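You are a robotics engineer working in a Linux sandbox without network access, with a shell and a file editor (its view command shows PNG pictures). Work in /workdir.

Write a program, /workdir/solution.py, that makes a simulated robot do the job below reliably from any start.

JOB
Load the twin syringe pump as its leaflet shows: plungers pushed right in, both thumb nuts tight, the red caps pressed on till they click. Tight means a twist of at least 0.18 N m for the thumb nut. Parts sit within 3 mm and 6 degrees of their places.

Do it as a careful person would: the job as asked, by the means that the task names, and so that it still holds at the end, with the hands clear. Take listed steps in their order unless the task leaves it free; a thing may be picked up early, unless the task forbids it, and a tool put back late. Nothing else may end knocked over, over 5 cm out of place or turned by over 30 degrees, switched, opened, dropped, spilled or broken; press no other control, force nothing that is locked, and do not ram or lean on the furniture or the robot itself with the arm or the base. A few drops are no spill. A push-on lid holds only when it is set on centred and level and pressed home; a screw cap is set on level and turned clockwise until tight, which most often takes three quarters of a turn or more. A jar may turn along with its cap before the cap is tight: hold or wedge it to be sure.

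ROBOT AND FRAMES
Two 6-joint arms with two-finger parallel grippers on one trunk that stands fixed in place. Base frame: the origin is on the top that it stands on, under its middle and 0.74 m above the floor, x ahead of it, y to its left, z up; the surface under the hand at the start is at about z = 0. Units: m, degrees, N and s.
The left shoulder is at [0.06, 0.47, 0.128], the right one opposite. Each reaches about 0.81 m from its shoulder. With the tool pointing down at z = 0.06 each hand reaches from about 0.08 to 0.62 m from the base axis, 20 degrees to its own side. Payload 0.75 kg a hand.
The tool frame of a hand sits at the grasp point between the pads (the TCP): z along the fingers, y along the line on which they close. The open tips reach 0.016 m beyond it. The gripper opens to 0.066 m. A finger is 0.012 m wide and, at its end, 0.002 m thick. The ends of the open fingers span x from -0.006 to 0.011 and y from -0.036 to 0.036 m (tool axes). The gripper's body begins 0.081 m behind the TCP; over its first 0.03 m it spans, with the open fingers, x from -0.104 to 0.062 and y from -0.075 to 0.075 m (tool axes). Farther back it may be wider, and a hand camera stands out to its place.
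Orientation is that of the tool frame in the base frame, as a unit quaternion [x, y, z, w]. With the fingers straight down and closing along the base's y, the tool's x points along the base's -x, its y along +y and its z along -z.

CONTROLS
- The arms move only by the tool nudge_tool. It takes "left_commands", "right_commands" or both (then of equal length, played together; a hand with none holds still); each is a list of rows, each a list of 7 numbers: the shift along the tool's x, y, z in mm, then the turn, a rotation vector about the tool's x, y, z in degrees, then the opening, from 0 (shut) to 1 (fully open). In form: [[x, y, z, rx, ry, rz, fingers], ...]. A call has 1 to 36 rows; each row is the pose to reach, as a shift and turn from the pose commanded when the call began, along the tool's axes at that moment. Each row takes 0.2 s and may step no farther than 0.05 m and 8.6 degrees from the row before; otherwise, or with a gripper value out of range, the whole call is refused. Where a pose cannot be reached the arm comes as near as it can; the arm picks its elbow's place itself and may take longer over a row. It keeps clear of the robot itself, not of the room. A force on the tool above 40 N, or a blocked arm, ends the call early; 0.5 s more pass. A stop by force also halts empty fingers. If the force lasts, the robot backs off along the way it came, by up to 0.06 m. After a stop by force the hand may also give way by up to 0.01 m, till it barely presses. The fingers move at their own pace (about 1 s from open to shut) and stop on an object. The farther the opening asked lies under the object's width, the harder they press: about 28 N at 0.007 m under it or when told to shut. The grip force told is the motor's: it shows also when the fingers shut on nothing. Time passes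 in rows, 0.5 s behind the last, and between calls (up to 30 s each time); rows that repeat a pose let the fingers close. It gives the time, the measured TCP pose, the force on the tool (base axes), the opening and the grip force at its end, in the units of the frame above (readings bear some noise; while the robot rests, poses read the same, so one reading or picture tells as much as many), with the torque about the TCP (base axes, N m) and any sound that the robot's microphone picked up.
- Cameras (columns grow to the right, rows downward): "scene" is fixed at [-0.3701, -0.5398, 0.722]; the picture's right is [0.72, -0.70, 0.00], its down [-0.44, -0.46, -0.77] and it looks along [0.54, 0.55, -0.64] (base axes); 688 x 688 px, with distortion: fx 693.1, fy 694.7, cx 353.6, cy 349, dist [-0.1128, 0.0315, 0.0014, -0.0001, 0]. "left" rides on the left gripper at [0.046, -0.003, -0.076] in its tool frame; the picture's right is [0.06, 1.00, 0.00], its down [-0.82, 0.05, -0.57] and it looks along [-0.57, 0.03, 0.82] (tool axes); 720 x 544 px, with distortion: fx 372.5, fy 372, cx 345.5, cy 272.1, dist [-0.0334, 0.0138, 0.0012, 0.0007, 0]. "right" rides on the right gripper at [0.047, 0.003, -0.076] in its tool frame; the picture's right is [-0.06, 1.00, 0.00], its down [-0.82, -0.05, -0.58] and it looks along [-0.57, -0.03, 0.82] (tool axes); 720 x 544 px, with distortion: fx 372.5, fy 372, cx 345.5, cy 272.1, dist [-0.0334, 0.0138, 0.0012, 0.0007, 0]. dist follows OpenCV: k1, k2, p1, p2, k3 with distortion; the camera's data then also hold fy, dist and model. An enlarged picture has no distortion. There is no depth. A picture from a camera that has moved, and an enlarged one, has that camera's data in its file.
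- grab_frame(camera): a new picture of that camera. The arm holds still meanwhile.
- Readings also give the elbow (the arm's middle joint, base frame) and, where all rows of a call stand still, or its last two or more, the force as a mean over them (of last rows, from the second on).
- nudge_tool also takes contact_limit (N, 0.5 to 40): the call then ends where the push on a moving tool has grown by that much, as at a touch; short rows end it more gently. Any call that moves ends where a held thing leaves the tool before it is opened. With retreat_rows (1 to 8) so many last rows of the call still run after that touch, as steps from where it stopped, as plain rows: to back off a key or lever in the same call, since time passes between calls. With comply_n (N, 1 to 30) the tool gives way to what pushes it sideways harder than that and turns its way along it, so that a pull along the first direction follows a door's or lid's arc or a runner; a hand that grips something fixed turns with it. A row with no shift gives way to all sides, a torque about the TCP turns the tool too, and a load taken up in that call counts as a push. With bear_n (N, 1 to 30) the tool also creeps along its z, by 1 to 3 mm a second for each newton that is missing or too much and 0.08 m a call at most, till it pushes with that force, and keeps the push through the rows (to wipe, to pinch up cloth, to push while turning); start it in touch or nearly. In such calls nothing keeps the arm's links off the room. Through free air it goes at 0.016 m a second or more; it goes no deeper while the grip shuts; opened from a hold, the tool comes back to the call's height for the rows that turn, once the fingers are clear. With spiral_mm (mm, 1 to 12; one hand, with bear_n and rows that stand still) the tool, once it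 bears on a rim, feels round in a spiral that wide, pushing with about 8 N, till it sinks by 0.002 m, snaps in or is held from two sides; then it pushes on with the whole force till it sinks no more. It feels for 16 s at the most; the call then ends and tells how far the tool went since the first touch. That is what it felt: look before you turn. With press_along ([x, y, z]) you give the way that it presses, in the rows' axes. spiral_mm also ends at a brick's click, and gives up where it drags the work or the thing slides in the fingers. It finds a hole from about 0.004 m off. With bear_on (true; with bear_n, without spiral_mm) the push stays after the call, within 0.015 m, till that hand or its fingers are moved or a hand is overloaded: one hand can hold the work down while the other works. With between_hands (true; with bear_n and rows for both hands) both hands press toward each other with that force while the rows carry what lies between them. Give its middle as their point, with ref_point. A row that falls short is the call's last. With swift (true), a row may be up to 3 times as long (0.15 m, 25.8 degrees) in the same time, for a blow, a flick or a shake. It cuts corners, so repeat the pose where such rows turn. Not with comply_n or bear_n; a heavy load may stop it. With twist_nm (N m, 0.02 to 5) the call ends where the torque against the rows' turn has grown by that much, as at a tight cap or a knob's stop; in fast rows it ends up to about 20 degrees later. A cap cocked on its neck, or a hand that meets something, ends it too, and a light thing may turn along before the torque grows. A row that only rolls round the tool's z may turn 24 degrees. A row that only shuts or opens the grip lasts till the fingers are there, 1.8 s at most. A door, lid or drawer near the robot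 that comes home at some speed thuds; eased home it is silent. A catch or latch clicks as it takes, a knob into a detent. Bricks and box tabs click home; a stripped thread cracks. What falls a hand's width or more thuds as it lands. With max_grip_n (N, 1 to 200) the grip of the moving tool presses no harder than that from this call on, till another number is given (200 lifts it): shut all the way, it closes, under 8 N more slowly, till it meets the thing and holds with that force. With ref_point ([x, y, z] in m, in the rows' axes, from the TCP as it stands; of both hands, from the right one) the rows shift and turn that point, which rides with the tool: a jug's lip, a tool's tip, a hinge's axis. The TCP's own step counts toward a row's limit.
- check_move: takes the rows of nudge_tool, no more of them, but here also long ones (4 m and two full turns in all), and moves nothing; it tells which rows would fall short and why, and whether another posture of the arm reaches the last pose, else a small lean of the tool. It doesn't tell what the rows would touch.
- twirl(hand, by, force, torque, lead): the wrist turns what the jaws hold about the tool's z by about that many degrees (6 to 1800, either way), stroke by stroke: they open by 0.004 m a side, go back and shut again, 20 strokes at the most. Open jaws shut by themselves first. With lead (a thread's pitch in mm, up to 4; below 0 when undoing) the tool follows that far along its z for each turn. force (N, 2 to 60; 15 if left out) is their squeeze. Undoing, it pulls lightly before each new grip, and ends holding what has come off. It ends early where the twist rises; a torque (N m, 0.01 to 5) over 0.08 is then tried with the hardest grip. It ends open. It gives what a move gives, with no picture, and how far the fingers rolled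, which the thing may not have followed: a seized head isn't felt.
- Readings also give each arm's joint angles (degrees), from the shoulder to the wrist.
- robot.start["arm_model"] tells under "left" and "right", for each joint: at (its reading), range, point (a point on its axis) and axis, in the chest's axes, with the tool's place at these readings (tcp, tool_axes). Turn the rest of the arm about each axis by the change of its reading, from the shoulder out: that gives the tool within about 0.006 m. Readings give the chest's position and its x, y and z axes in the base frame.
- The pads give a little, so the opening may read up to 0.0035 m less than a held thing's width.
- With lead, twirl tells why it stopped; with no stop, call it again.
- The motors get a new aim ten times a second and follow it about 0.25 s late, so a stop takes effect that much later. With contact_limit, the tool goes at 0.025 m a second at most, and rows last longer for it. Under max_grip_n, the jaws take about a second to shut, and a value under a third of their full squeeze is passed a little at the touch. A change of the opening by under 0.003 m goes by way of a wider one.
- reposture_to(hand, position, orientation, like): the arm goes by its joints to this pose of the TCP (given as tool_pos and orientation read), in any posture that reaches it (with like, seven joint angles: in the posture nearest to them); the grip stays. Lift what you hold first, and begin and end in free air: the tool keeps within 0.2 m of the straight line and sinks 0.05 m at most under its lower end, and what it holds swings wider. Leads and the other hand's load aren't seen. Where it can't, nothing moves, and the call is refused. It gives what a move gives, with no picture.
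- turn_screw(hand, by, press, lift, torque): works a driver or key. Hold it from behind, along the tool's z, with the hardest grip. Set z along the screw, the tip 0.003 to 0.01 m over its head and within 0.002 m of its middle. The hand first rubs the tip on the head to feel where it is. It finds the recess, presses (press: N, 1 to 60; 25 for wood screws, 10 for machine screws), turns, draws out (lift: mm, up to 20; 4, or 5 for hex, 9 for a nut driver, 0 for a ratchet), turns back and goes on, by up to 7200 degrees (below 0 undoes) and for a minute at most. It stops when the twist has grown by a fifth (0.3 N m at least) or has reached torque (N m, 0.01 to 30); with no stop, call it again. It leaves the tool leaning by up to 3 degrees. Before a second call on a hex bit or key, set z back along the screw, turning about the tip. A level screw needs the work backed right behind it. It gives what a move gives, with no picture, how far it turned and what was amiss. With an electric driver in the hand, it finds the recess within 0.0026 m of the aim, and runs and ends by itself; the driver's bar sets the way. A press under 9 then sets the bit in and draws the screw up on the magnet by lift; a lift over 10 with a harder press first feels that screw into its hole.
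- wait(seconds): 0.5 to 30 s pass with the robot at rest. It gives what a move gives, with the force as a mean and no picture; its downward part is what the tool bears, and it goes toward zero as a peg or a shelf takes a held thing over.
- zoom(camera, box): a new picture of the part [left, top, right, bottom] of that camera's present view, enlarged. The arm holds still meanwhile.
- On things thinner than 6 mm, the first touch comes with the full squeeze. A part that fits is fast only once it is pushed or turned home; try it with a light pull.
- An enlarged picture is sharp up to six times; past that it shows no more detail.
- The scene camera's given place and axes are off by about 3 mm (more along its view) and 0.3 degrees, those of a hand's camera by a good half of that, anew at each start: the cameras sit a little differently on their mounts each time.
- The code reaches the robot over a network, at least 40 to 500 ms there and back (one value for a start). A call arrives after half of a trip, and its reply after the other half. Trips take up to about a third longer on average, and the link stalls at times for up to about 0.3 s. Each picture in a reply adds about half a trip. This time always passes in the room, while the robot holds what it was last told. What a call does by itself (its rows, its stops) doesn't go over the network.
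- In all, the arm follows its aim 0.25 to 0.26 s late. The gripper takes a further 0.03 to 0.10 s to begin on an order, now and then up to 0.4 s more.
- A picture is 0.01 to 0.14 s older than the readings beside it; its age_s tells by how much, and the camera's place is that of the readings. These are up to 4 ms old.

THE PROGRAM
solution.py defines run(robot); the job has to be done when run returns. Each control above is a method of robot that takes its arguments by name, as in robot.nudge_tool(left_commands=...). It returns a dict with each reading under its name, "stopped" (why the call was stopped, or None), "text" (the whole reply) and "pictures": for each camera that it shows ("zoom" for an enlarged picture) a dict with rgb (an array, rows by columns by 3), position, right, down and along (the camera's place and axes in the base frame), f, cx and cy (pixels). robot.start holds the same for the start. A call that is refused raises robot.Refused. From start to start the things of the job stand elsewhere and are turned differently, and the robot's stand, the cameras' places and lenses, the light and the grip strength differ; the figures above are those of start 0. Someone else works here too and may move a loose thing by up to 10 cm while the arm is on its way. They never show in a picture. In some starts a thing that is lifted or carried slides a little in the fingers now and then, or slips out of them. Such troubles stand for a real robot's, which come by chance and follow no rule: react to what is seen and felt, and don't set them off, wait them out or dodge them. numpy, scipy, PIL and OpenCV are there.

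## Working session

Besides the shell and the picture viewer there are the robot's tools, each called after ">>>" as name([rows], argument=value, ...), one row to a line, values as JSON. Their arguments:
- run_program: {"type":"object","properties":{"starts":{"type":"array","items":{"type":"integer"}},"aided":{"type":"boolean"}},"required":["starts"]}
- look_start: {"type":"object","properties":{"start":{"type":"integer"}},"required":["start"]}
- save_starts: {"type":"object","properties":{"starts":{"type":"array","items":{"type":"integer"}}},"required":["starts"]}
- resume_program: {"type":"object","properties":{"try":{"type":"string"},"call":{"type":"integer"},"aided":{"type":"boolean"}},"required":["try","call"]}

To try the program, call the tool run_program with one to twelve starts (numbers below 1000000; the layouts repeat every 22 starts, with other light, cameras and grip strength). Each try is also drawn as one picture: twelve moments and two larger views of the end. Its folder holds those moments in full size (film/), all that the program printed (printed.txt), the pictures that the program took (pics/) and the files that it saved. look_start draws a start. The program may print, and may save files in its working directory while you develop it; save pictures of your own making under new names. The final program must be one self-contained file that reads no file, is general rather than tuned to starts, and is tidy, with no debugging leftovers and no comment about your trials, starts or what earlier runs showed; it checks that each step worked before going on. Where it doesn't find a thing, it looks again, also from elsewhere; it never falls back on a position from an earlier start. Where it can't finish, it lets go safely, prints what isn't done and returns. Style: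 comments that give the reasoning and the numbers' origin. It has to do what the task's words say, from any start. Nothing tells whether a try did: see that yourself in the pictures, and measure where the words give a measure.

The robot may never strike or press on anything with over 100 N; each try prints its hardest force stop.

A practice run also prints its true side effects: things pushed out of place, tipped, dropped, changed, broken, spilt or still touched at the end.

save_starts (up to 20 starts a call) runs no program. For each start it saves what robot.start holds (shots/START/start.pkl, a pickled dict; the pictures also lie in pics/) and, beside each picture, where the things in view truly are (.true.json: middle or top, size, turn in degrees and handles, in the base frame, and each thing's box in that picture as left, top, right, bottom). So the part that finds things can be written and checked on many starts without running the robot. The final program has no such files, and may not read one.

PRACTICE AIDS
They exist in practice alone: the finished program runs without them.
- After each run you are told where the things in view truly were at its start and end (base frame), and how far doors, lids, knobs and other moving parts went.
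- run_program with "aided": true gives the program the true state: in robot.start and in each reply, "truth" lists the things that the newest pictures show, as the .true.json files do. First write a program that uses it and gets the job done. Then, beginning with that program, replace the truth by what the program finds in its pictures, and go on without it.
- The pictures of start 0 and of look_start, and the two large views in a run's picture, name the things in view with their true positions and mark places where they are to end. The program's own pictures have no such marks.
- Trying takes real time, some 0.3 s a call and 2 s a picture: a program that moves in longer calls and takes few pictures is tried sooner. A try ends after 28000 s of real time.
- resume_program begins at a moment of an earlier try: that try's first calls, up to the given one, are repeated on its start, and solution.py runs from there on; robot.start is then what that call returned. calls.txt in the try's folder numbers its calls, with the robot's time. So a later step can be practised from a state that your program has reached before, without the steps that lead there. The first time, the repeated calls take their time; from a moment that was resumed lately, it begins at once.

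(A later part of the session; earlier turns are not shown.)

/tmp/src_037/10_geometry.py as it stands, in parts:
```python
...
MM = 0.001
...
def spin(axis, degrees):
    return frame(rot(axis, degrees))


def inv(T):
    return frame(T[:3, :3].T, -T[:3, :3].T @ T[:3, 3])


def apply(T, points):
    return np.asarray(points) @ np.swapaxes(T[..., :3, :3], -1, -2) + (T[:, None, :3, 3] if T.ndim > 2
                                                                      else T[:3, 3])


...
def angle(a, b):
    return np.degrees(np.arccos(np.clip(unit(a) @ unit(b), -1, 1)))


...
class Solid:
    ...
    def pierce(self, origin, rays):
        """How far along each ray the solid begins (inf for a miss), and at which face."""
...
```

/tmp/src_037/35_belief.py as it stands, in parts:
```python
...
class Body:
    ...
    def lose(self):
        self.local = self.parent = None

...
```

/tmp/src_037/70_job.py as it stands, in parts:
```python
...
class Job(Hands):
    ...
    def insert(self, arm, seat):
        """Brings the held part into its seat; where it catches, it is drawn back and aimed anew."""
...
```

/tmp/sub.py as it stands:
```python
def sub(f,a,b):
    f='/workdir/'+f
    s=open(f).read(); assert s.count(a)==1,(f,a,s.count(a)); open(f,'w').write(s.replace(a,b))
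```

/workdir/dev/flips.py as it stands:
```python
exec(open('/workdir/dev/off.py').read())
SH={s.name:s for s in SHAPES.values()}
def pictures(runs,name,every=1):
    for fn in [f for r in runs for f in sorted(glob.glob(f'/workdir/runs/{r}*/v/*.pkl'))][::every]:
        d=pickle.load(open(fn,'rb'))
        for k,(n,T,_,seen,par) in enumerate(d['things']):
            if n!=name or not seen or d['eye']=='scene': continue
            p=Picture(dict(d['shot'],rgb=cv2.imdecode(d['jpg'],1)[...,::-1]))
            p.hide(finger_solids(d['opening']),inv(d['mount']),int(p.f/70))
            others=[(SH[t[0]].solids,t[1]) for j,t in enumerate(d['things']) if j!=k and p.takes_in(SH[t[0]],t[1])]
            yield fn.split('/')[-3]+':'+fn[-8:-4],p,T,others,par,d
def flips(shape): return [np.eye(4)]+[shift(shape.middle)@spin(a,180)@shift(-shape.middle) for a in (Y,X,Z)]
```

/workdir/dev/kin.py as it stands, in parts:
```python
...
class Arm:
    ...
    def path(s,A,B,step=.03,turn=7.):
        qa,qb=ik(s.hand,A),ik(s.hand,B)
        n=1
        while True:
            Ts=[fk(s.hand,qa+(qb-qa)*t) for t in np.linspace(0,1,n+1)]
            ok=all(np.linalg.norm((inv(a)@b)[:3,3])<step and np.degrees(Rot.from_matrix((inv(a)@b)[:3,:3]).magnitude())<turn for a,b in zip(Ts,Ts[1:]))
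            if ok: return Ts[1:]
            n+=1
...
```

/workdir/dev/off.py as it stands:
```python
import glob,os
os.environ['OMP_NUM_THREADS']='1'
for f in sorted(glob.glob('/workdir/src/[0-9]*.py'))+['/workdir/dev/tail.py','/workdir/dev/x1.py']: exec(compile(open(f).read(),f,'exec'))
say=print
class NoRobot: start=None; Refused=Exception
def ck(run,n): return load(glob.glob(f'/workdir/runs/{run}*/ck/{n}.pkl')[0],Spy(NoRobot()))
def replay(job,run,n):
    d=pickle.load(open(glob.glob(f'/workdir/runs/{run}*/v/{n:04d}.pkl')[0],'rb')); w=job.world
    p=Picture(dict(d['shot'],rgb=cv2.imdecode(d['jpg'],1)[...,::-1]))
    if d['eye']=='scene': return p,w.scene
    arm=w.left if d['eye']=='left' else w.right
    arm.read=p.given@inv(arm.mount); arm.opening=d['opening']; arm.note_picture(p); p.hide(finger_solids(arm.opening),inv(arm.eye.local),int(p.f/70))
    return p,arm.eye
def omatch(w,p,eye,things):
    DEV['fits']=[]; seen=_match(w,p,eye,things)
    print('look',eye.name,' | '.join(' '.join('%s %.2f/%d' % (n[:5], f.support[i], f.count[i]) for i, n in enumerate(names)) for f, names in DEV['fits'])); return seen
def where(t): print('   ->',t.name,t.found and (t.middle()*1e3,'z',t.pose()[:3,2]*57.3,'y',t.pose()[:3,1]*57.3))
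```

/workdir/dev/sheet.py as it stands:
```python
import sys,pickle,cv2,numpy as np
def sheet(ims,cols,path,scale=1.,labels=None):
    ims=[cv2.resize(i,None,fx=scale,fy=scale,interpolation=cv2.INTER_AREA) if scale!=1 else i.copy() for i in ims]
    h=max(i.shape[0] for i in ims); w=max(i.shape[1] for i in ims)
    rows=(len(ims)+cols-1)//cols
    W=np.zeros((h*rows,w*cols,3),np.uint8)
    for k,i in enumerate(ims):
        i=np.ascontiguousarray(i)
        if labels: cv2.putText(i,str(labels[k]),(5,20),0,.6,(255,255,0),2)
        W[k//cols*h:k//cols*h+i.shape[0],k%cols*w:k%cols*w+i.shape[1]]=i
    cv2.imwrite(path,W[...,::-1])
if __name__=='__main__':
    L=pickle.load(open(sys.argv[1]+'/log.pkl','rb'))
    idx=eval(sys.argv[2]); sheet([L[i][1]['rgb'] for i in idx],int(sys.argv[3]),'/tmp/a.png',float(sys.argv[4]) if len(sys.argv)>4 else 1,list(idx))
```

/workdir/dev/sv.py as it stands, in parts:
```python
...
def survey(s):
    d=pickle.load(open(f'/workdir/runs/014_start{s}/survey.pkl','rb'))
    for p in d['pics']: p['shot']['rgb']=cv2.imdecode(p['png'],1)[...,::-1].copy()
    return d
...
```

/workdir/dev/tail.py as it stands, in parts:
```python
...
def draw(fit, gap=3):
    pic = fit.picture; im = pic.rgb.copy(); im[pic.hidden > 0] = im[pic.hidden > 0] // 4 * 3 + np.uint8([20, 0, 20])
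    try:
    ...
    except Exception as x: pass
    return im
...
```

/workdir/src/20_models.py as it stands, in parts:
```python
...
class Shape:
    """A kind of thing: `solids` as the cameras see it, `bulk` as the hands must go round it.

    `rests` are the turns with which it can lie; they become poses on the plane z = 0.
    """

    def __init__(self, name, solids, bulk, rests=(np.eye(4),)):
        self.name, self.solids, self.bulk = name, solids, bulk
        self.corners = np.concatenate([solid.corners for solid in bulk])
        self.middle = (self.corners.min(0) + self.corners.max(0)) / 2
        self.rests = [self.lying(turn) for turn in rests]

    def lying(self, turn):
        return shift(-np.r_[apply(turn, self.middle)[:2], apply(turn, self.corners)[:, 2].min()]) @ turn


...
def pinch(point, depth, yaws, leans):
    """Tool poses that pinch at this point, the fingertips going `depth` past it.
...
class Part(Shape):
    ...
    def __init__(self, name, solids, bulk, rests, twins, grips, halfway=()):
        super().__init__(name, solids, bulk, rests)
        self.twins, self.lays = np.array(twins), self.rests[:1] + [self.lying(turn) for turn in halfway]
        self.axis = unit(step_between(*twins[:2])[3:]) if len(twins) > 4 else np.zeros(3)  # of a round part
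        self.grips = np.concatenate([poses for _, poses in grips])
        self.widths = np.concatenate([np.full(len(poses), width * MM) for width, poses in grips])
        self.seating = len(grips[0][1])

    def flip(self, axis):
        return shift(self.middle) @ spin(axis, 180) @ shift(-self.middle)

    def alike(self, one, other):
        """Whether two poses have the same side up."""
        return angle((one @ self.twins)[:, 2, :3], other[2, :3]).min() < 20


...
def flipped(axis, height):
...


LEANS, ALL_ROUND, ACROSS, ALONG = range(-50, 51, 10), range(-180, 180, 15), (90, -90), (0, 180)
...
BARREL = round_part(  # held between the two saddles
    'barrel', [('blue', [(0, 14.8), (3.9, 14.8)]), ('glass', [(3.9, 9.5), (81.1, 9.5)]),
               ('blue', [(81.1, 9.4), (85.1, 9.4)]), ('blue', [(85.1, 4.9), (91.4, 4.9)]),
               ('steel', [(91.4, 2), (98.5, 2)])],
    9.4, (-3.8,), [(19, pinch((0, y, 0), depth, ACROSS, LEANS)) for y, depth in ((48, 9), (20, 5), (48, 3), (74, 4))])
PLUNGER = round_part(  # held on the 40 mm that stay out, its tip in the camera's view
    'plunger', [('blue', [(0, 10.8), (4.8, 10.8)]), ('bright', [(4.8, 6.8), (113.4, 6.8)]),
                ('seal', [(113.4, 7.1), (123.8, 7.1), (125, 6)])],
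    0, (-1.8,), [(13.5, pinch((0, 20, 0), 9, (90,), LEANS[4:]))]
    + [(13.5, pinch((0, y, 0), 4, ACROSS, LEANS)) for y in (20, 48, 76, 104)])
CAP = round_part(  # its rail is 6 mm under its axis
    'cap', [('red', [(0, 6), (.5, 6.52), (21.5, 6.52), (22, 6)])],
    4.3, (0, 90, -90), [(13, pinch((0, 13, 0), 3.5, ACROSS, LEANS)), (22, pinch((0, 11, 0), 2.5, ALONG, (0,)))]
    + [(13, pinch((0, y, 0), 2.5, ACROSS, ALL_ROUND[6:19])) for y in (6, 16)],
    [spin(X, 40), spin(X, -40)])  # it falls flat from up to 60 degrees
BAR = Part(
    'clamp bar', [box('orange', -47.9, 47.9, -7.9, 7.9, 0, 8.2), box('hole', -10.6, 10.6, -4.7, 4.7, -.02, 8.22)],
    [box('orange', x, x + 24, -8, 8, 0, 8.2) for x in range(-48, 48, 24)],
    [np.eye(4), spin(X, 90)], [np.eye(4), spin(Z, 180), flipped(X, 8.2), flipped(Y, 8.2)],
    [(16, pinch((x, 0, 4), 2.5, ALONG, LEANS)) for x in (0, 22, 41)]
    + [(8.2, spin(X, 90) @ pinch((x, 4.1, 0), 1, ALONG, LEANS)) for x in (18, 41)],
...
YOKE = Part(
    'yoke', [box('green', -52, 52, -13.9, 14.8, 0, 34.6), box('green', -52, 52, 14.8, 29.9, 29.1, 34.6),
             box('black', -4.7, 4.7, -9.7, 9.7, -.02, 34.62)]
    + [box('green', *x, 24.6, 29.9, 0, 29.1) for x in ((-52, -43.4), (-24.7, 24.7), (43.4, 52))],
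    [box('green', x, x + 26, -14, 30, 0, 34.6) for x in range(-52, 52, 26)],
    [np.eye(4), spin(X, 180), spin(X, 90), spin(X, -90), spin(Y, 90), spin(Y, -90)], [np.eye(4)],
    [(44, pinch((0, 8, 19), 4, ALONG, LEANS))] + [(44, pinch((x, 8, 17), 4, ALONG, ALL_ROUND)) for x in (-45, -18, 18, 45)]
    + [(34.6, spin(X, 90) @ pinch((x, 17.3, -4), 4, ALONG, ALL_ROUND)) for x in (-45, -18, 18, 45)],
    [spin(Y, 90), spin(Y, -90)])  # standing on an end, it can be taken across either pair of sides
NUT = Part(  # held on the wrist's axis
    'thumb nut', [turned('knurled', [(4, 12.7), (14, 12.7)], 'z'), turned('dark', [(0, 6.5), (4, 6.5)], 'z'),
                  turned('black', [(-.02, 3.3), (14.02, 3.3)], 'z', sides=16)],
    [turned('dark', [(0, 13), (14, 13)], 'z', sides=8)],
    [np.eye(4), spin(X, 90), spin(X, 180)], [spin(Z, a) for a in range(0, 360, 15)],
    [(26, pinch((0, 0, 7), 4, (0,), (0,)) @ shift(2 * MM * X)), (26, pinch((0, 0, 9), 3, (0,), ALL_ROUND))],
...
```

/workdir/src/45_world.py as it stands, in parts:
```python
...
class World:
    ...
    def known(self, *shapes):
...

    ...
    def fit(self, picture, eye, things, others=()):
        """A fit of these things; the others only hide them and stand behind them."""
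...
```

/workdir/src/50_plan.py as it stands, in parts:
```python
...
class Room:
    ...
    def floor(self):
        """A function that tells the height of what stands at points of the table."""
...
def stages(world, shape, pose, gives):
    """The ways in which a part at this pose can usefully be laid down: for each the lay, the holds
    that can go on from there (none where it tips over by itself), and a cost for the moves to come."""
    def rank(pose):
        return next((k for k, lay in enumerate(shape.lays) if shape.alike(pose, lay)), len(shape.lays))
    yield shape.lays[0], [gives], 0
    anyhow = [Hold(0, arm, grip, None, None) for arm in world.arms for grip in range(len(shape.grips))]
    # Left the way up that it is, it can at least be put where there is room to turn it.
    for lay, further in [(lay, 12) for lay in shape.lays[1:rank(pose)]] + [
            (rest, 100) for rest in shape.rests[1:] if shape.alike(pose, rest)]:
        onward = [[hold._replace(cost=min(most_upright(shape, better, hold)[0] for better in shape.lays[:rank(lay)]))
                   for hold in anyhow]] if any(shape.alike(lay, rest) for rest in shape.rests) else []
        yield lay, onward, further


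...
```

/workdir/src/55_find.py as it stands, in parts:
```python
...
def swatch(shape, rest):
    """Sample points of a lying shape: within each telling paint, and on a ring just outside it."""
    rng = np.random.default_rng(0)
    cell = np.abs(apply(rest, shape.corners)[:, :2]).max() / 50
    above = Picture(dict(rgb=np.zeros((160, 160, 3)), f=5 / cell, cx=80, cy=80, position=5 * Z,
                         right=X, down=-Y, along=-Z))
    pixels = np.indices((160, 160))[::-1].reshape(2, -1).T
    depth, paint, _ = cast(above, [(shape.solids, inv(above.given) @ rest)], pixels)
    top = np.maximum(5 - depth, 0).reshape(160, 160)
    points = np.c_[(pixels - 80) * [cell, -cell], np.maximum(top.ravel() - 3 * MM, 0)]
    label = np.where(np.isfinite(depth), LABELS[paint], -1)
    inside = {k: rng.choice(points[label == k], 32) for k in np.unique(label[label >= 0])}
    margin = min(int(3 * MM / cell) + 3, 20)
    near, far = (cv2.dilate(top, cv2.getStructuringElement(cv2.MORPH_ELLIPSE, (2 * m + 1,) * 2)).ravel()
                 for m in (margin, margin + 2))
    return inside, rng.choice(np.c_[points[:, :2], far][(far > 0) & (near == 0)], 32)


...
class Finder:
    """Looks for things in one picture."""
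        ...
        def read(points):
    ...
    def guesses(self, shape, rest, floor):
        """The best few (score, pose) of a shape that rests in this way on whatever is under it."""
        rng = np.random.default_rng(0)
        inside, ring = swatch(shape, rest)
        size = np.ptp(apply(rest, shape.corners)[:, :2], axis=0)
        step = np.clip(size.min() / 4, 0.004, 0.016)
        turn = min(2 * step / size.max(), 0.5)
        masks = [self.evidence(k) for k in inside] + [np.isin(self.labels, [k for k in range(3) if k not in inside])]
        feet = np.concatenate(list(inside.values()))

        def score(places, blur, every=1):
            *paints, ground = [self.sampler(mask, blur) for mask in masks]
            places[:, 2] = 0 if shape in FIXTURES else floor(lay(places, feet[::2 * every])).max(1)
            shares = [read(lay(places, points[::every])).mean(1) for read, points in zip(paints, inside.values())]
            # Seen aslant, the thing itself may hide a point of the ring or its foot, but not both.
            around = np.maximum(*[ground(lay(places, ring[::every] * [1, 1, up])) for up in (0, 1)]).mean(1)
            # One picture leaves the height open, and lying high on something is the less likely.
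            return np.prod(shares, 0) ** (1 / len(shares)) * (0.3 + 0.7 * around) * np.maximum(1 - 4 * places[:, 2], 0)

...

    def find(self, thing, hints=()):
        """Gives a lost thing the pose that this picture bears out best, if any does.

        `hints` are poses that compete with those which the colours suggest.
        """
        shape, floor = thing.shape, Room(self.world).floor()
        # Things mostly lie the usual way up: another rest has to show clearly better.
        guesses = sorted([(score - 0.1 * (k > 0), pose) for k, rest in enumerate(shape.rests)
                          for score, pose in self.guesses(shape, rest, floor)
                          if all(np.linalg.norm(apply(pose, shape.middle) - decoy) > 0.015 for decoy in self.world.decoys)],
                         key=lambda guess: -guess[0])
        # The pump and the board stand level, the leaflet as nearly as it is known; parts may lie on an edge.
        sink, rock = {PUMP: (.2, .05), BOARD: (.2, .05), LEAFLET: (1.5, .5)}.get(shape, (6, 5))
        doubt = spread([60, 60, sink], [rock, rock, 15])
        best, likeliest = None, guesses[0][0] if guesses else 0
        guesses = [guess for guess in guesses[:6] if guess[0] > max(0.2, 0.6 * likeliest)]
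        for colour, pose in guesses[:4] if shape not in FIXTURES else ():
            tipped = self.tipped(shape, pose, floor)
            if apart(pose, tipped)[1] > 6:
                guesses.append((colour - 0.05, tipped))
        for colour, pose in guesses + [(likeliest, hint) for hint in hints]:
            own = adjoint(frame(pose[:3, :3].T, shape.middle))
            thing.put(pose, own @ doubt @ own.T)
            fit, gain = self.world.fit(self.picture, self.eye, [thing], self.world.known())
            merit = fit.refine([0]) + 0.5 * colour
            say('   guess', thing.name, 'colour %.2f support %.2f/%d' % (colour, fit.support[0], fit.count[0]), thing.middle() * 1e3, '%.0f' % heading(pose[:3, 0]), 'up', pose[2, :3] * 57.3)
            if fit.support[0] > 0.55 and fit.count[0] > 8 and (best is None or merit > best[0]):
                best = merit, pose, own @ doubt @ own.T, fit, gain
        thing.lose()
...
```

View /tmp/a.png

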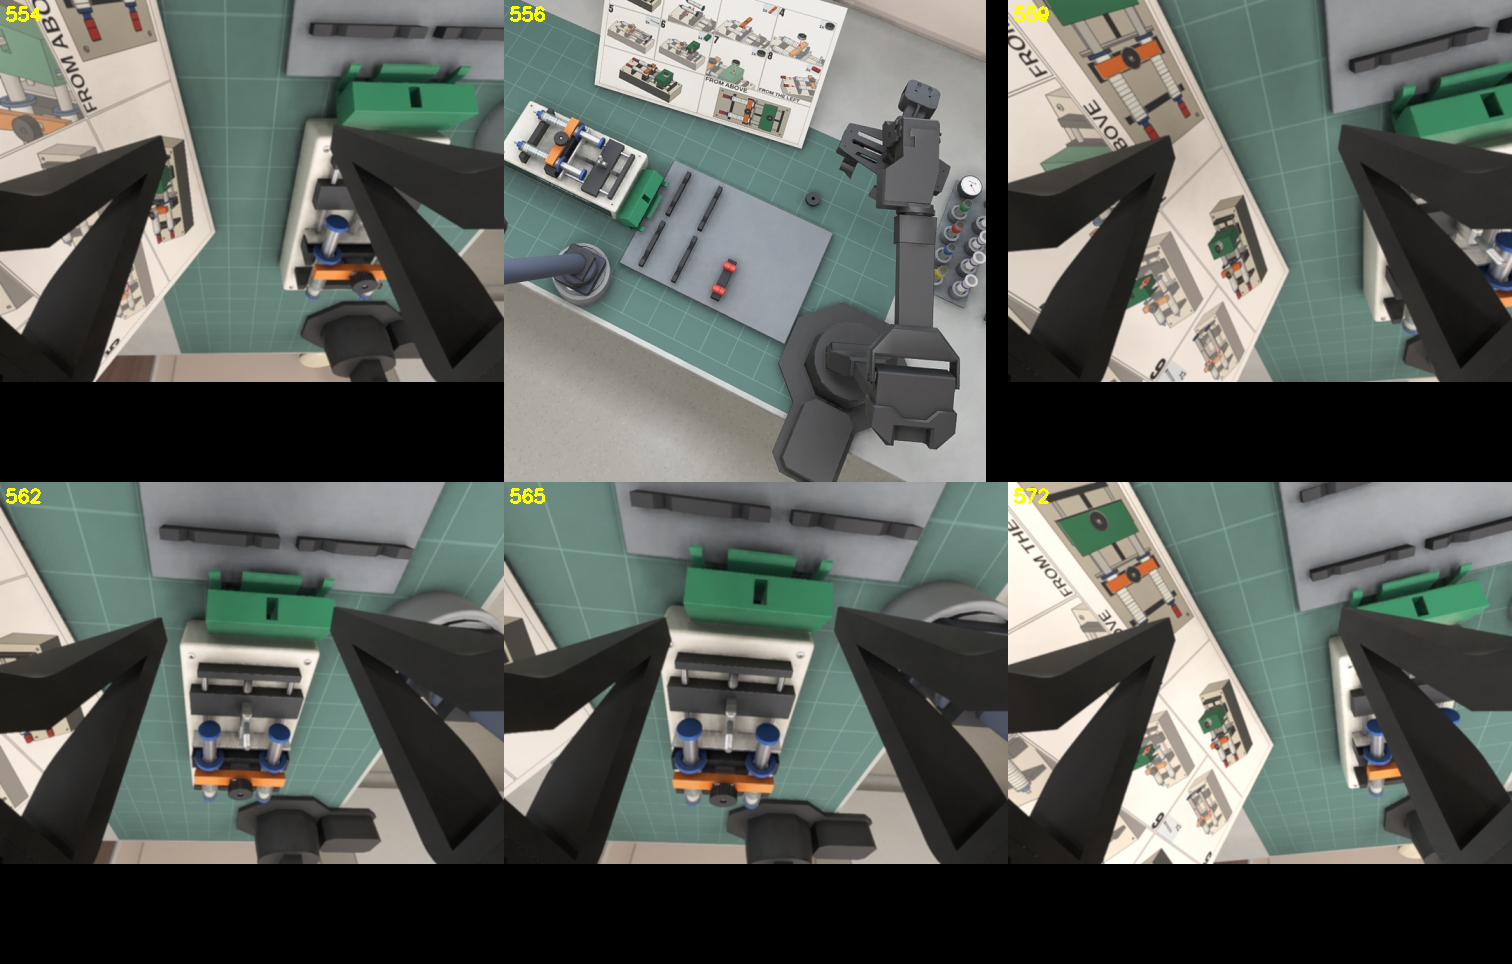

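```bash
cd /workdir; cp -r src /tmp/src_039; ls /tmp/*.py; cat /tmp/t3.py; cat dev/sv.py; cat dev/bench.py
```

```text
/tmp/a.py
/tmp/b1.py
/tmp/b2.py
/tmp/e.py
/tmp/j.py
/tmp/k.py
/tmp/p.py
/tmp/p1.py
/tmp/p2.py
/tmp/p3.py
/tmp/p4.py
/tmp/sub.py
/tmp/t.py
/tmp/t1.py
/tmp/t2.py
/tmp/t3.py
/tmp/t4.py
/tmp/t5.py
/tmp/t6.py
exec(open('/workdir/dev/lib.py').read()); from sv import *
V=len(sys.argv)>3
say=(lambda *a:print(*a)) if V else (lambda *a:None)
P=pickle.load(open('/workdir/dev/poses.pkl','rb')); ims=[]
for S in eval(sys.argv[1]):
    r=Replay(S); w=World(r)
    for k in eval(sys.argv[2]):
        p,eye=shot(w,k); t=time.time()
        w.match(p,eye,[]); F=Finder(w,p,eye); txt=''
        for th in w.things:
            if th.found or (k==2 and th.shape not in FIXTURES): continue
            if F.find(th):
                c=[(np.linalg.norm(apply(T,th.shape.middle)-th.middle())*1e3,min(apart(T@tw,th.pose())[1] for tw in getattr(th.shape,'twins',[np.eye(4)]))) for n,T in P[S] if n==th.name] or [(0,0)]
                txt+=' %s %.0f/%.0f'%((th.name[:5],)+min(c))
            else: txt+=' %s MISSING'%th.name[:5]
        print(S,k,txt,'%.0fs'%(time.time()-t))
        ims.append(draw(w.fit(p,eye,w.known())[0]))
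        if V: ims.append((np.array([PAINTS[n] for n in TELLING]+[(0,0,0)])[F.labels]*255).astype(np.uint8))
sheet(ims,4 if len(ims)>4 else 2,'/tmp/a.png',.6 if len(ims)>4 else .9)
import pickle,cv2,numpy as np
def survey(s):
    d=pickle.load(open(f'/workdir/runs/014_start{s}/survey.pkl','rb'))
    for p in d['pics']: p['shot']['rgb']=cv2.imdecode(p['png'],1)[...,::-1].copy()
    return d
class Replay:
    """a robot whose zoom gives stored pictures"""
    def __init__(s,S):
        s.start=pickle.load(open(f'/workdir/shots/{S}/start.pkl','rb')); s.d=survey(S); s.k=None
    def zoom(s,camera,box): return {'pictures':{'zoom':s.d['pics'][s.k]['shot']}}
def shot(w,k):
    r=w.robot; r.k=k; p=r.d['pics'][k]
    eye={'scene':w.scene,'left':w.left.eye,'right':w.right.eye}[p['eye']]
    if eye.parent: eye.parent.opening=p['opening']
    return w.picture(eye),eye
# bench: refit a thing alone from perturbed starts, report support and error against the recorded pose
exec(open('/workdir/dev/flips.py').read())
from sheet import sheet
def cases(runs,name,every=1,cond=lambda d,t:True):
    for fn in [f for r in runs for f in sorted(glob.glob(f'/workdir/runs/{r}*/v/*.pkl'))][::every]:
        d=pickle.load(open(fn,'rb'))
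        if d['eye']=='scene': continue
        p=None
        for k,t in enumerate(d['things']):
            n,T,b,seen,par=t
            if n!=name or b is None or not cond(d,t): continue
            c=apply(T,SH[n].middle)
            if not .03<c[2]<.25: continue
            if p is None:
                p=Picture(dict(d['shot'],rgb=cv2.imdecode(d['jpg'],1)[...,::-1])); p.hide(finger_solids(d['opening']),inv(d['mount']),int(p.f/70))
            if not p.shows(p.project(c),20): continue
            others=[(SH[u[0]].solids,u[1]) for j,u in enumerate(d['things']) if j!=k and p.takes_in(SH[u[0]],u[1])]
            yield fn.split('/')[-3]+':'+fn[-8:-4],p,T,others,t,d
def refit(p,shape,T,others,sd=(2.5,1.5),solve=True):
    own=adjoint(shift(shape.middle))
    f=Fit(p,[(shape.solids,T)]+others,np.array([own@np.sqrt(spread(*sd))]+[np.zeros((6,6))]*len(others)))
    f.solve([0]) if solve else f.refine([0],(4,))
    return f
def crop(f,shape,size=200):
    im=draw(f,4); c=f.picture.project(apply(f.placed()[0][1],shape.middle)); r=int(max(np.ptp(f.picture.project(apply(f.placed()[0][1],shape.corners)),axis=0).max()*.7,30))
    return cv2.resize(cv2.getRectSubPix(im,(2*r,2*r),tuple(map(float,c))),(size,size),interpolation=cv2.INTER_CUBIC)
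```

```bash
cd /workdir; cat > /tmp/e.py <<'EOF'
import sys; sys.path.insert(0,'/workdir/dev')
from sub import sub
sub('src/20_models.py','''    `rests` are the turns with which it can lie; they become poses on the plane z = 0.
    """
''','''    `rests` are the turns with which it can lie; they become poses on the plane z = 0.
    """

    wedges = ()
''')
sub('src/20_models.py','''        self.seating = len(grips[0][1])
''','''        self.seating = len(grips[0][1])
        # Fallen into a gap it stays at any slant; a fit of the edges finds that from 11 degrees off.
        for pose in (self.lying(spin(X, slant)) for slant in np.arange(0, 360, 22.5)):
            if not any(self.alike(pose, other) for other in (*self.rests, *self.wedges)):
                self.wedges += (pose,)
''')
sub('src/20_models.py','''    def alike(self, one, other):
        """Whether two poses have the same side up."""
        return angle((one @ self.twins)[:, 2, :3], other[2, :3]).min() < 20
''','''    def alike(self, one, other, within=20):
        """Whether two poses have the same side up, to so many degrees."""
        return angle((one @ self.twins)[:, 2, :3], other[2, :3]).min() < within
''')
sub('src/20_models.py','''    + [(34.6, spin(X, 90) @ pinch((x, 17.3, -4), 4, ALONG, ALL_ROUND)) for x in (-45, -18, 18, 45)],
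''','''    + [(34.6, spin(X, 90) @ pinch((x, 17.3, -4), 4, ALONG, ALL_ROUND)) for x in (-45, -18, 18, 45)]
    + [(47.3, side @ pinch((x, 0, 34.6), 7, ACROSS, LEANS[3:8]))  # one finger in the slot, one on an end
       for x in (-28.35, 28.35) for side in (np.eye(4), flipped(Y, 34.6))],
''')
sub('src/50_plan.py','''    # Left the way up that it is, it can at least be put where there is room to turn it.
    for lay, further in [(lay, 12) for lay in shape.lays[1:rank(pose)]] + [
            (rest, 100) for rest in shape.rests[1:] if shape.alike(pose, rest)]:''','''    # Left about the way up that it is, it can at least be put where there is room to turn it.
    for lay, further in [(lay, 12) for lay in shape.lays[1:rank(pose)]] + [
            (rest, 100) for rest in shape.rests[1:] if shape.alike(pose, rest, 70)]:''')
sub('src/55_find.py','''    """Sample points of a lying shape: within each telling paint, and on a ring just outside it."""''',
'''    """Sample points of a lying shape: within each telling paint, on its underside, and on a ring round it."""''')
sub('src/55_find.py','''    margin = min(int(3 * MM / cell) + 3, 20)
''','''    below = apply(inv(rest), -5 * Z)
    rays = apply(inv(rest), np.concatenate(list(inside.values()))) - below
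    reach = np.min([solid.pierce(below, rays)[0] for solid in shape.solids], 0)
    feet = apply(rest, below + rays * np.minimum(reach, 1)[:, None])
    margin = min(int(3 * MM / cell) + 3, 20)
''')
sub('src/55_find.py','''    return inside, rng.choice(''','''    return inside, feet, rng.choice(''')
sub('src/55_find.py','''        inside, ring = swatch(shape, rest)''','''        inside, feet, ring = swatch(shape, rest)''')
sub('src/55_find.py','''        feet = np.concatenate(list(inside.values()))

''','''
''')
sub('src/55_find.py','''            places[:, 2] = 0 if shape in FIXTURES else floor(lay(places, feet[::2 * every])).max(1)
''','''            lift = (floor(lay(places, feet[::every])) - feet[::every, 2]).max(1)
            places[:, 2] = 0 if shape in FIXTURES else np.maximum(lift, 0)
''')
sub('src/55_find.py','''    def find(self, thing, hints=()):''','''    def likely(self, shape, rests, floor):
        """The best guesses for all these rests, best first. Another than the usual has to show clearly better."""
        guesses = [(score - 0.1 * (rest is not shape.rests[0]), pose) for rest in rests
                   for score, pose in self.guesses(shape, rest, floor)
                   if all(np.linalg.norm(apply(pose, shape.middle) - decoy) > 0.015 for decoy in self.world.decoys)]
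        guesses.sort(key=lambda guess: -guess[0])
        return [guess for guess in guesses if guess[0] > max(0.2, 0.6 * guesses[0][0])]

    def find(self, thing, hints=()):''')
sub('src/55_find.py','''        # Things mostly lie the usual way up: another rest has to show clearly better.
        guesses = sorted([(score - 0.1 * (k > 0), pose) for k, rest in enumerate(shape.rests)
                          for score, pose in self.guesses(shape, rest, floor)
                          if all(np.linalg.norm(apply(pose, shape.middle) - decoy) > 0.015 for decoy in self.world.decoys)],
                         key=lambda guess: -guess[0])
''','''        guesses = self.likely(shape, shape.rests, floor)[:6]
''')
sub('src/55_find.py','''        guesses = [guess for guess in guesses[:6] if guess[0] > max(0.2, 0.6 * likeliest)]
''','')
sub('src/55_find.py','''        for colour, pose in guesses + [(likeliest, hint) for hint in hints]:''','''        if self.eye.parent:  # only a hand's camera is near enough to tell a slant
            guesses += [(colour - 0.1, pose) for colour, pose in self.likely(shape, shape.wedges, floor)[:10]]
        for colour, pose in guesses + [(likeliest, hint) for hint in hints]:''')
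EOF
python /tmp/e.py; cat > /tmp/t7.py <<'EOF'
exec(open('/workdir/dev/off.py').read())
from sheet import sheet
np.set_printoptions(precision=1, suppress=True)
print([(s.name,len(s.wedges)) for s in (BARREL,PLUNGER,CAP,BAR,YOKE,NUT)])
ims=[]
for n in (554,559,562,565,572):
    job=ck('037_start9',547); w=job.world
    for s in (w.things,):
        for t in s: t.shape and None
    y=[t for t in w.things if t.shape is YOKE][0]; y.lose()
    for a in w.arms: a.load=None
    p,eye=replay(job,'037_start9',n); omatch(w,p,eye,w.landmarks)
    t0=time.time(); Finder(w,p,eye).find(y); print('%.1fs'%(time.time()-t0)); where(y)
    if y.found: omatch(w,p,eye,[y]); where(y); print('tilt',np.degrees(np.arccos(y.pose()[2,2])))
    ims.append(draw(w.fit(p,eye,w.known())[0]))
sheet(ims,3,'/tmp/a.png',.7)
EOF
python /tmp/t7.py | cut -c1-150
```

```text
[('barrel', 7), ('plunger', 8), ('cap', 6), ('clamp bar', 3), ('yoke', 12), ('thumb nut', 6)]
look right pump 0.74/166 board 0.74/289
   guess yoke colour 0.80 support 0.41/121 [162.4 -38.1  27.1] 176 up [ 0.   0.  57.3]
   guess yoke colour 0.80 support 0.21/145 [220.1 -62.4  61.8] 88 up [-57.3   0.    0. ]
   guess yoke colour 0.77 support 0.31/105 [185.6 -38.4  27.1] -1 up [ 0.   0.  57.3]
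   guess yoke colour 0.76 support 0.11/111 [238.6 -62.   61.8] 80 up [57.3  0.   0. ]
   guess yoke colour 0.74 support 0.29/116 [188.6 -35.5  27.1] -176 up [ 0.   0.  57.3]
   guess yoke colour 0.73 support 0.14/123 [228.2 -59.6  61.8] -109 up [57.3  0.   0. ]
   guess yoke colour 0.75 support 0.37/118 [161.1 -37.5  25.1] 177 up [-0.9 21.7 53. ]
   guess yoke colour 0.75 support 0.16/114 [226.7 -65.2  74.8] -92 up [-39.9  -0.  -41.1]
   guess yoke colour 0.72 support 0.36/94 [184.4 -37.8  25. ] -1 up [  0.7 -21.9  53. ]
   guess yoke colour 0.71 support 0.09/88 [244.  -64.9  75. ] 80 up [39.4  0.1 41.6]
   guess yoke colour 0.63 support 0.34/102 [173.8 -34.5  27.8] 179 up [ 0.  40.5 40.5]
   guess yoke colour 0.62 support 0.64/136 [174.4 -36.1  34.1] -2 up [  0.  -21.9 -52.9]
   guess yoke colour 0.62 support 0.38/114 [166.  -36.9  24.6] 176 up [ 0.  21.9 52.9]
   guess yoke colour 0.61 support 0.36/80 [176.7 -33.8  32.5] 173 up [ 0.  52.9 21.9]
   guess yoke colour 0.60 support 0.73/129 [168.9 -36.3  29.4] -1 up [  0.  -40.5 -40.5]
   guess yoke colour 0.60 support 0.48/98 [164.  -34.4  24.4] 1 up [  0.  -21.9  52.9]
   guess yoke colour 0.59 support 0.28/157 [172.6 -35.8  33.2] 177 up [  0.   21.9 -52.9]
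   guess yoke colour 0.59 support 0.75/97 [172.1 -33.7  26.9] -179 up [  0.  -52.9  21.9]
   guess yoke colour 0.58 support 0.36/163 [179.3 -36.   36. ] -6 up [  0.  -52.9  21.9]
   guess yoke colour 0.58 support 0.43/104 [179.5 -35.6  36.5] -5 up [  0.   52.9 -21.9]
   ground yoke [29.1 -0.9] 0.1 doubt 9 up [ -0.3 -43.2 -37.6]
6.7s
   -> yoke (array([169.5, -33.3,  28.2]), 'z', array([ -0.4,  43.2, -37.6]), 'y', array([ -0. , -37.6, -43.2]))
   flips [-49.3 -15.7 -57.8]
   ground yoke [29.  -0.9] 0.0 doubt 9 up [ -0.3 -43.3 -37.6]
look right yoke 0.73/128
   -> yoke (array([169.5, -33.3,  28.2]), 'z', array([ -0.4,  43.3, -37.6]), 'y', array([ -0. , -37.6, -43.3]))
tilt 130.9802731689217
look right pump 0.78/69 board 0.70/227
   guess yoke colour 0.63 support 0.11/126 [246.9 -86.   77.1] -126 up [57.3  0.   0. ]
   guess yoke colour 0.62 support 0.12/113 [194.2 -50.9  27.1] 159 up [ 0.   0.  57.3]
   guess yoke colour 0.60 support 0.11/96 [248.7 -76.6  77.1] -53 up [-57.3   0.    0. ]
   guess yoke colour 0.59 support 0.09/122 [248.8 -84.9  77.1] -117 up [-57.3   0.    0. ]
   guess yoke colour 0.58 support 0.18/115 [244.9 -81.2  77.1] 43 up [57.3  0.   0. ]
   guess yoke colour 0.57 support 0.13/100 [232.2 -68.2  61.8] -129 up [-57.3   0.    0. ]
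   guess yoke colour 0.57 support 0.12/114 [197.1 -52.8  31.9] 163 up [-8.4 22.4 52. ]
   guess yoke colour 0.55 support 0.09/97 [250.2 -77.9  80.4] -79 up [-39.3 -14.5  39. ]
   guess yoke colour 0.42 support 0.15/97 [199.  -53.9  33.7] 156 up [  0.  -21.9  52.9]
   guess yoke colour 0.38 support 0.46/70 [179.3 -37.6  25.6] 171 up [  0.  -21.9 -52.9]
   guess yoke colour 0.36 support 0.13/115 [196.  -56.9  36.7] 156 up [ 0.  40.5 40.5]
   guess yoke colour 0.35 support 0.27/85 [187.8 -35.8  27.8] -4 up [  0.   40.5 -40.5]
   guess yoke colour 0.35 support 0.15/98 [198.5 -53.7  34. ] -34 up [  0.  -52.9 -21.9]
   guess yoke colour 0.35 support 0.29/110 [212.5 -55.5  33.9] 167 up [ 0.  21.9 52.9]
   guess yoke colour 0.35 support 0.71/123 [191.5 -38.8  27.8] -7 up [  0.  -40.5  40.5]
   guess yoke colour 0.35 support 0.18/128 [204.6 -56.3  36.5] 163 up [  0.   52.9 -21.9]
   guess yoke colour 0.34 support 0.42/91 [195.4 -43.3  33.3] 171 up [  0.   21.9 -52.9]
   guess yoke colour 0.32 support 0.45/97 [193.5 -44.2  36.1] 161 up [  0.  -52.9 -21.9]
   ground yoke [-54.7  -0.2] 10.4 doubt 14 up [  0.6 -49.4  29. ]
6.2s
   -> yoke (array([201.1, -47.1,  44.9]), 'z', array([-1. , 49.3, 29.1]), 'y', array([  0.2,  29.1, -49.3]))
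   flips [-0.5 -7.7 -4.9]
   ground yoke [-54.6  -0.4] 10.6 doubt 14 up [  0.3 -49.4  29. ]
look right yoke 0.74/111
   -> yoke (array([201.1, -47.2,  44.9]), 'z', array([-0.8, 49.4, 29. ]), 'y', array([ -0.1,  29. , -49.4]))
tilt 59.60799248461957
look right pump 0.81/263 board 0.82/331
   guess yoke colour 0.79 support 0.67/76 [171.7 -31.6  27.2] 14 up [ 0.   0.  57.3]
   guess yoke colour 0.78 support 0.57/90 [174.1 -33.6  27.2] -172 up [ 0.   0.  57.3]
   guess yoke colour 0.68 support 0.48/97 [186.9 -41.3  27.2] -4 up [ 0.   0.  57.3]
   guess yoke colour 0.63 support 0.41/123 [182.8 -34.9  27.2] 6 up [  0.    0.  -57.3]
   guess yoke colour 0.63 support 0.43/122 [177.7 -40.3  27.2] 177 up [  0.    0.  -57.3]
   guess yoke colour 0.63 support 0.24/149 [180.  -79.4  77.1] 91 up [-57.3   0.    0. ]
   guess yoke colour 0.63 support 0.12/98 [186.9 -41.5  27.4] -3 up [  2.5 -25.3  51.4]
   guess yoke colour 0.58 support 0.35/125 [183.4 -37.7  33.5] 5 up [  6.6   0.6 -56.9]
   guess yoke colour 0.56 support 0.53/108 [178.4 -34.3  29.7] -173 up [  0.   52.9 -21.9]
   guess yoke colour 0.54 support 0.54/118 [165.7 -31.5  24.4] 179 up [  0.  -21.9 -52.9]
   guess yoke colour 0.54 support 0.53/114 [172.9 -34.2  29.5] -178 up [  0.   40.5 -40.5]
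   guess yoke colour 0.53 support 0.61/67 [175.3 -31.4  26.9] -178 up [  0.  -52.9  21.9]
   guess yoke colour 0.52 support 0.68/91 [171.5 -34.3  24.4] 2 up [  0.  -21.9  52.9]
   guess yoke colour 0.52 support 0.70/129 [171.8 -38.   30.5] 1 up [  0.  -40.5 -40.5]
   guess yoke colour 0.51 support 0.54/91 [168.5 -36.4  29.3] 2 up [  0.  -52.9 -21.9]
   guess yoke colour 0.50 support 0.41/77 [174.3 -35.1  27.8] 1 up [  0.  -40.5  40.5]
   guess yoke colour 0.50 support 0.53/108 [170.6 -35.9  24.7] 1 up [  0.   21.9 -52.9]
   guess yoke colour 0.49 support 0.39/91 [185.3 -34.9  33.7] 179 up [  0.  -21.9  52.9]
   ground yoke [-10.7   1. ] -1.8 doubt 14 up [ 0.7 -9.  56.6]
5.9s
   -> yoke (array([169.6, -32.7,  24.1]), 'z', array([-0.7,  9. , 56.6]), 'y', array([ 0.3, 56.6, -9. ]))
   flips [-38.8 -24.3 -19.4]
   ground yoke [-8.3  0.2] -1.7 doubt 14 up [ 0.7 -8.7 56.6]
look right yoke 0.71/81
   -> yoke (array([169.7, -32.9,  24.2]), 'z', array([-0.6,  8.7, 56.6]), 'y', array([ 0.2, 56.6, -8.7]))
tilt 8.715135394499066
look right pump 0.78/265 board 0.75/290
   guess yoke colour 0.80 support 0.61/112 [169.9 -32.4  27.2] 14 up [ 0.   0.  57.3]
   guess yoke colour 0.78 support 0.53/130 [173.5 -36.5  27.2] -174 up [ 0.   0.  57.3]
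   guess yoke colour 0.70 support 0.52/127 [174.4 -33.8  31.8] 1 up [  0.  -57.3   0. ]
   guess yoke colour 0.67 support 0.38/132 [174.2 -33.5  31.8] 0 up [ 0.  57.3  0. ]
   guess yoke colour 0.67 support 0.54/105 [168.7 -34.3  31.8] -179 up [  0.  -57.3   0. ]
   guess yoke colour 0.65 support 0.25/132 [169.1 -31.8  27.2] 15 up [  0.    0.  -57.3]
   guess yoke colour 0.65 support 0.61/112 [174.1 -32.   27.1] 1 up [  0.  -52.1 -23.9]
   guess yoke colour 0.62 support 0.43/126 [173.9 -31.5  26.7] 0 up [ 0.  53.3 21.1]
   guess yoke colour 0.62 support 0.48/134 [175.3 -34.   27.2] -176 up [  0.   52.9 -21.9]
   guess yoke colour 0.57 support 0.58/109 [175.4 -33.3  26.9] -177 up [  0.  -52.9  21.9]
   guess yoke colour 0.57 support 0.60/112 [168.9 -32.9  24.4] -0 up [  0.  -21.9  52.9]
   guess yoke colour 0.57 support 0.51/106 [171.5 -35.   27.8] -1 up [  0.  -40.5  40.5]
   guess yoke colour 0.57 support 0.53/138 [173.5 -32.5  27.8] -175 up [  0.   40.5 -40.5]
   guess yoke colour 0.56 support 0.50/137 [173.1 -30.3  24.4] 180 up [  0.  -21.9 -52.9]
   guess yoke colour 0.53 support 0.48/97 [168.6 -32.   24.4] -180 up [ 0.  21.9 52.9]
   guess yoke colour 0.53 support 0.48/101 [170.7 -33.   27.8] 175 up [ 0.  40.5 40.5]
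   guess yoke colour 0.52 support 0.44/111 [174.8 -33.2  32.2] -1 up [ 0.  21.9 52.9]
   guess yoke colour 0.52 support 0.57/135 [173.5 -35.9  29.3] -1 up [  0.  -52.9 -21.9]
   ground yoke [-8.9 -0.8] 0.3 doubt 2 up [ -0.6 -10.1  56.4]
6.7s
   -> yoke (array([168.7, -33.9,  25.7]), 'z', array([ 0.6, 10.1, 56.4]), 'y', array([ -0.5,  56.4, -10.1]))
   flips [-29.7 -16.6 -10.5]
   ground yoke [-8.6 -0.7] 0.5 doubt 2 up [ -0.5 -10.4  56.3]
look right yoke 0.61/112
   -> yoke (array([168.8, -33.8,  25.7]), 'z', array([ 0.5, 10.4, 56.3]), 'y', array([ -0.4,  56.3, -10.4]))
tilt 10.478258459085229
look right pump 0.82/92 board 0.78/313
   guess yoke colour 0.63 support 0.19/106 [199.4 -85.7  77.2] 37 up [57.3  0.   0. ]
   guess yoke colour 0.59 support 0.26/119 [157.5 -53.   27.2] 162 up [ 0.   0.  57.3]
   guess yoke colour 0.59 support 0.26/57 [153.4 -45.8  27.2] -6 up [ 0.   0.  57.3]
   guess yoke colour 0.58 support 0.14/92 [209.5 -93.   77.2] -125 up [57.3  0.   0. ]
   guess yoke colour 0.58 support 0.13/123 [200.  -86.   77.2] 35 up [-57.3   0.    0. ]
   guess yoke colour 0.56 support 0.22/144 [200.5 -95.8  77.2] 111 up [-57.3   0.    0. ]
   guess yoke colour 0.54 support 0.18/112 [161.  -55.8  33.4] 166 up [-7.  24.  51.6]
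   guess yoke colour 0.54 support 0.17/75 [153.9 -46.2  28.1] -5 up [ -0.1 -35.4  45.1]
   guess yoke colour 0.53 support 0.17/133 [211.  -94.2  80.7] -100 up [ 39.3 -15.4  38.8]
   guess yoke colour 0.38 support 0.21/80 [160.1 -50.7  33.7] 165 up [  0.  -21.9  52.9]
   guess yoke colour 0.38 support 0.20/112 [163.5 -59.3  36.7] 159 up [ 0.  40.5 40.5]
   guess yoke colour 0.37 support 0.23/91 [157.2 -50.6  36.6] -18 up [  0.   52.9 -21.9]
   guess yoke colour 0.37 support 0.19/50 [175.5 -54.7  36.1] 161 up [  0.  -52.9 -21.9]
   guess yoke colour 0.37 support 0.30/85 [143.8 -44.8  33.3] 174 up [  0.   21.9 -52.9]
   guess yoke colour 0.36 support 0.29/85 [143.7 -37.   25.2] 4 up [  0.   21.9 -52.9]
   guess yoke colour 0.35 support 0.19/128 [167.9 -56.2  37.9] 158 up [ 0.  52.9 21.9]
   guess yoke colour 0.34 support 0.20/105 [163.6 -57.1  32.2] 157 up [ 0.  21.9 52.9]
   guess yoke colour 0.34 support 0.31/80 [154.6 -38.5  27.8] -3 up [  0.   40.5 -40.5]
   guess yoke colour 0.34 support 0.33/62 [143.3 -36.6  24.4] 5 up [  0.  -21.9  52.9]
6.3s
   -> yoke False
```

```bash
cd /workdir; sed -i 's/^from sv import/from sv import/' /tmp/t3.py; (python /tmp/t3.py 'range(0,6)' '[0,1]' > /tmp/o1.txt 2>&1 &) ; python /tmp/t3.py 'range(6,11)' '[0,1]' > /tmp/o2.txt 2>&1; sleep 25; cat /tmp/o1.txt /tmp/o2.txt; python - <<'EOF'
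import sys; sys.path.insert(0,'/workdir/dev')
from sv import *
d=survey(0); print([(p['eye'],p['shot']['f']) for p in d['pics']])
EOF
```

```text
6 0  pump MISSING board MISSING leafl MISSING barre MISSING barre MISSING plung MISSING plung MISSING clamp MISSING yoke MISSING cap MISSING cap MISSING thumb MISSING thumb MISSING 25s
Traceback (most recent call last):
  File "/tmp/t3.py", line 17, in <module>
    ims.append(draw(w.fit(p,eye,w.known())[0]))
                    ~~~~~^^^^^^^^^^^^^^^^^
  File "/workdir/src/45_world.py", line 60, in fit
    gain = self.belief.gain(np.concatenate(slopes[:len(things)]))
                            ~~~~~~~~~~~~~~^^^^^^^^^^^^^^^^^^^^^^
ValueError: need at least one array to concatenate
[('left', 364.9), ('right', 364.9), ('scene', 686.1), ('scene', 901.9), ('right', 364.9), ('right', 364.9), ('right', 364.9), ('right', 364.9), ('left', 364.9)]
```

```bash
cd /workdir; pkill -f t3.py; (python /tmp/t3.py 'range(0,6)' '[2,3]' > /tmp/o1.txt 2>&1 &) ; python /tmp/t3.py 'range(6,11)' '[2,3]' > /tmp/o2.txt 2>&1; sleep 15; cat /tmp/o1.txt /tmp/o2.txt
```

```text
6 2  pump 1/0 board 11/1 leafl 0/0 6s
6 3  barre 4/1 barre 5/1 plung 3/1 plung 3/0 clamp 3/1 yoke MISSING cap 3/179 cap 3/179 thumb 4/5 thumb 6/1 24s
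7 2  pump 1/0 board 2/0 leafl 0/0 5s
7 3  barre 5/0 barre 5/1 plung 5/0 plung 5/1 clamp 4/1 yoke 5/1 cap 5/4 cap 5/2 thumb 5/5 thumb 5/3 16s
8 2  pump 6/0 board 6/0 leafl 0/0 4s
8 3  barre 7/1 barre 6/1 plung 5/2 plung 5/0 clamp 6/0 yoke 6/1 cap 5/178 cap 5/179 thumb 5/7 thumb 6/9 13s
9 2  pump 3/0 board 5/0 leafl 0/0 4s
9 3  barre 6/0 barre 6/1 plung 6/1 plung 6/1 clamp 5/1 yoke 6/1 cap 6/1 cap 6/3 thumb 6/6 thumb 6/6 15s
10 2  pump 2/0 board 6/0 leafl 0/0 5s
10 3  barre 7/1 barre 7/0 plung 6/0 plung 7/1 clamp 5/1 yoke 5/0 cap 6/177 cap MISSING thumb 5/1 thumb 6/1 17s
```

```bash
cd /workdir; sleep 10; cat /tmp/o1.txt; cat dev/lib.py | head -12; mkdir -p /tmp/old && cp -r /tmp/src_039 /tmp/old/src; sed "s#exec(open('/workdir/dev/lib.py').read())#exec(open('/workdir/dev/lib.py').read().replace('/workdir/src','/tmp/old/src'))#" /tmp/t3.py > /tmp/t3o.py; python /tmp/t3o.py '[6,10]' '[2,3]'
```

```text
0 2  pump 2/0 board 13/0 leafl 0/0 5s
0 3  barre 8/0 barre 8/1 plung 8/0 plung 8/0 clamp 8/1 yoke 9/0 cap 8/179 cap 8/180 thumb 10/2 thumb 9/2 22s
1 2  pump 5/0 board 4/0 leafl 0/0 5s
1 3  barre 8/0 barre 8/0 plung 8/1 plung 8/1 clamp 8/1 yoke 7/1 cap 7/178 cap 7/178 thumb 7/5 thumb 8/5 16s
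2 2  pump 7/0 board 5/0 leafl 0/0 4s
2 3  barre 9/1 barre 9/1 plung 8/1 plung 8/1 clamp 7/0 yoke 7/0 cap 6/174 cap 6/176 thumb 6/0 thumb 10/11 17s
3 2  pump 9/0 board 10/0 leafl 0/0 4s
3 3  barre 13/0 barre 13/0 plung 13/1 plung 13/1 clamp 12/1 yoke 12/0 cap 12/1 cap 12/4 thumb 12/3 thumb 12/5 16s
4 2  pump 3/0 board 7/0 leafl 0/0 4s
4 3  barre 5/1 barre 6/0 plung 5/1 plung 4/1 clamp 2/8 yoke MISSING cap 2/176 cap 2/3 thumb 1/0 thumb 142/5 16s
5 2  pump 3/0 board 4/0 leafl 0/0 4s
5 3  barre 7/1 barre 6/1 plung 6/1 plung 6/1 clamp 5/1 yoke 4/1 cap 5/6 cap 5/4 thumb 5/1 thumb 5/3 20s
import pickle,sys,time,glob,json,os
sys.path.insert(0,'/workdir/dev')
for f in sorted(glob.glob('/workdir/src/[0-9]*.py')): exec(compile(open(f).read(),f,'exec'))
from sheet import sheet
np.set_printoptions(precision=2,suppress=True,linewidth=170)
def draw(fit,chosen=None,gap=3):
    pic=fit.picture; im=pic.rgb.copy(); im[pic.hidden>0]=im[pic.hidden>0]//4*3+np.uint8([20,0,20])
    try:
        e=Edges(pic,fit.placed(),chosen or list(range(len(fit.things))),gap); u,_=fit.linearise(e)
        for p,s in zip(u,e.signed): cv2.circle(im,tuple(np.round(p).astype(int)),0,(255,0,255) if s else (0,255,255),1)
    except Exception as x: pass
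    return im
6 2  pump 1/0 board 11/1 leafl 0/0 4s
6 3  barre 5/1 barre 5/1 plung 3/1 plung 3/0 clamp 3/1 yoke MISSING cap 3/179 cap 3/178 thumb 4/6 thumb 11/1 18s
10 2  pump 2/0 board 6/0 leafl 0/0 5s
10 3  barre 7/1 barre 7/0 plung 7/0 plung 7/1 clamp 5/1 yoke 6/0 cap 6/2 cap MISSING thumb 6/1 thumb 6/5 17s
```

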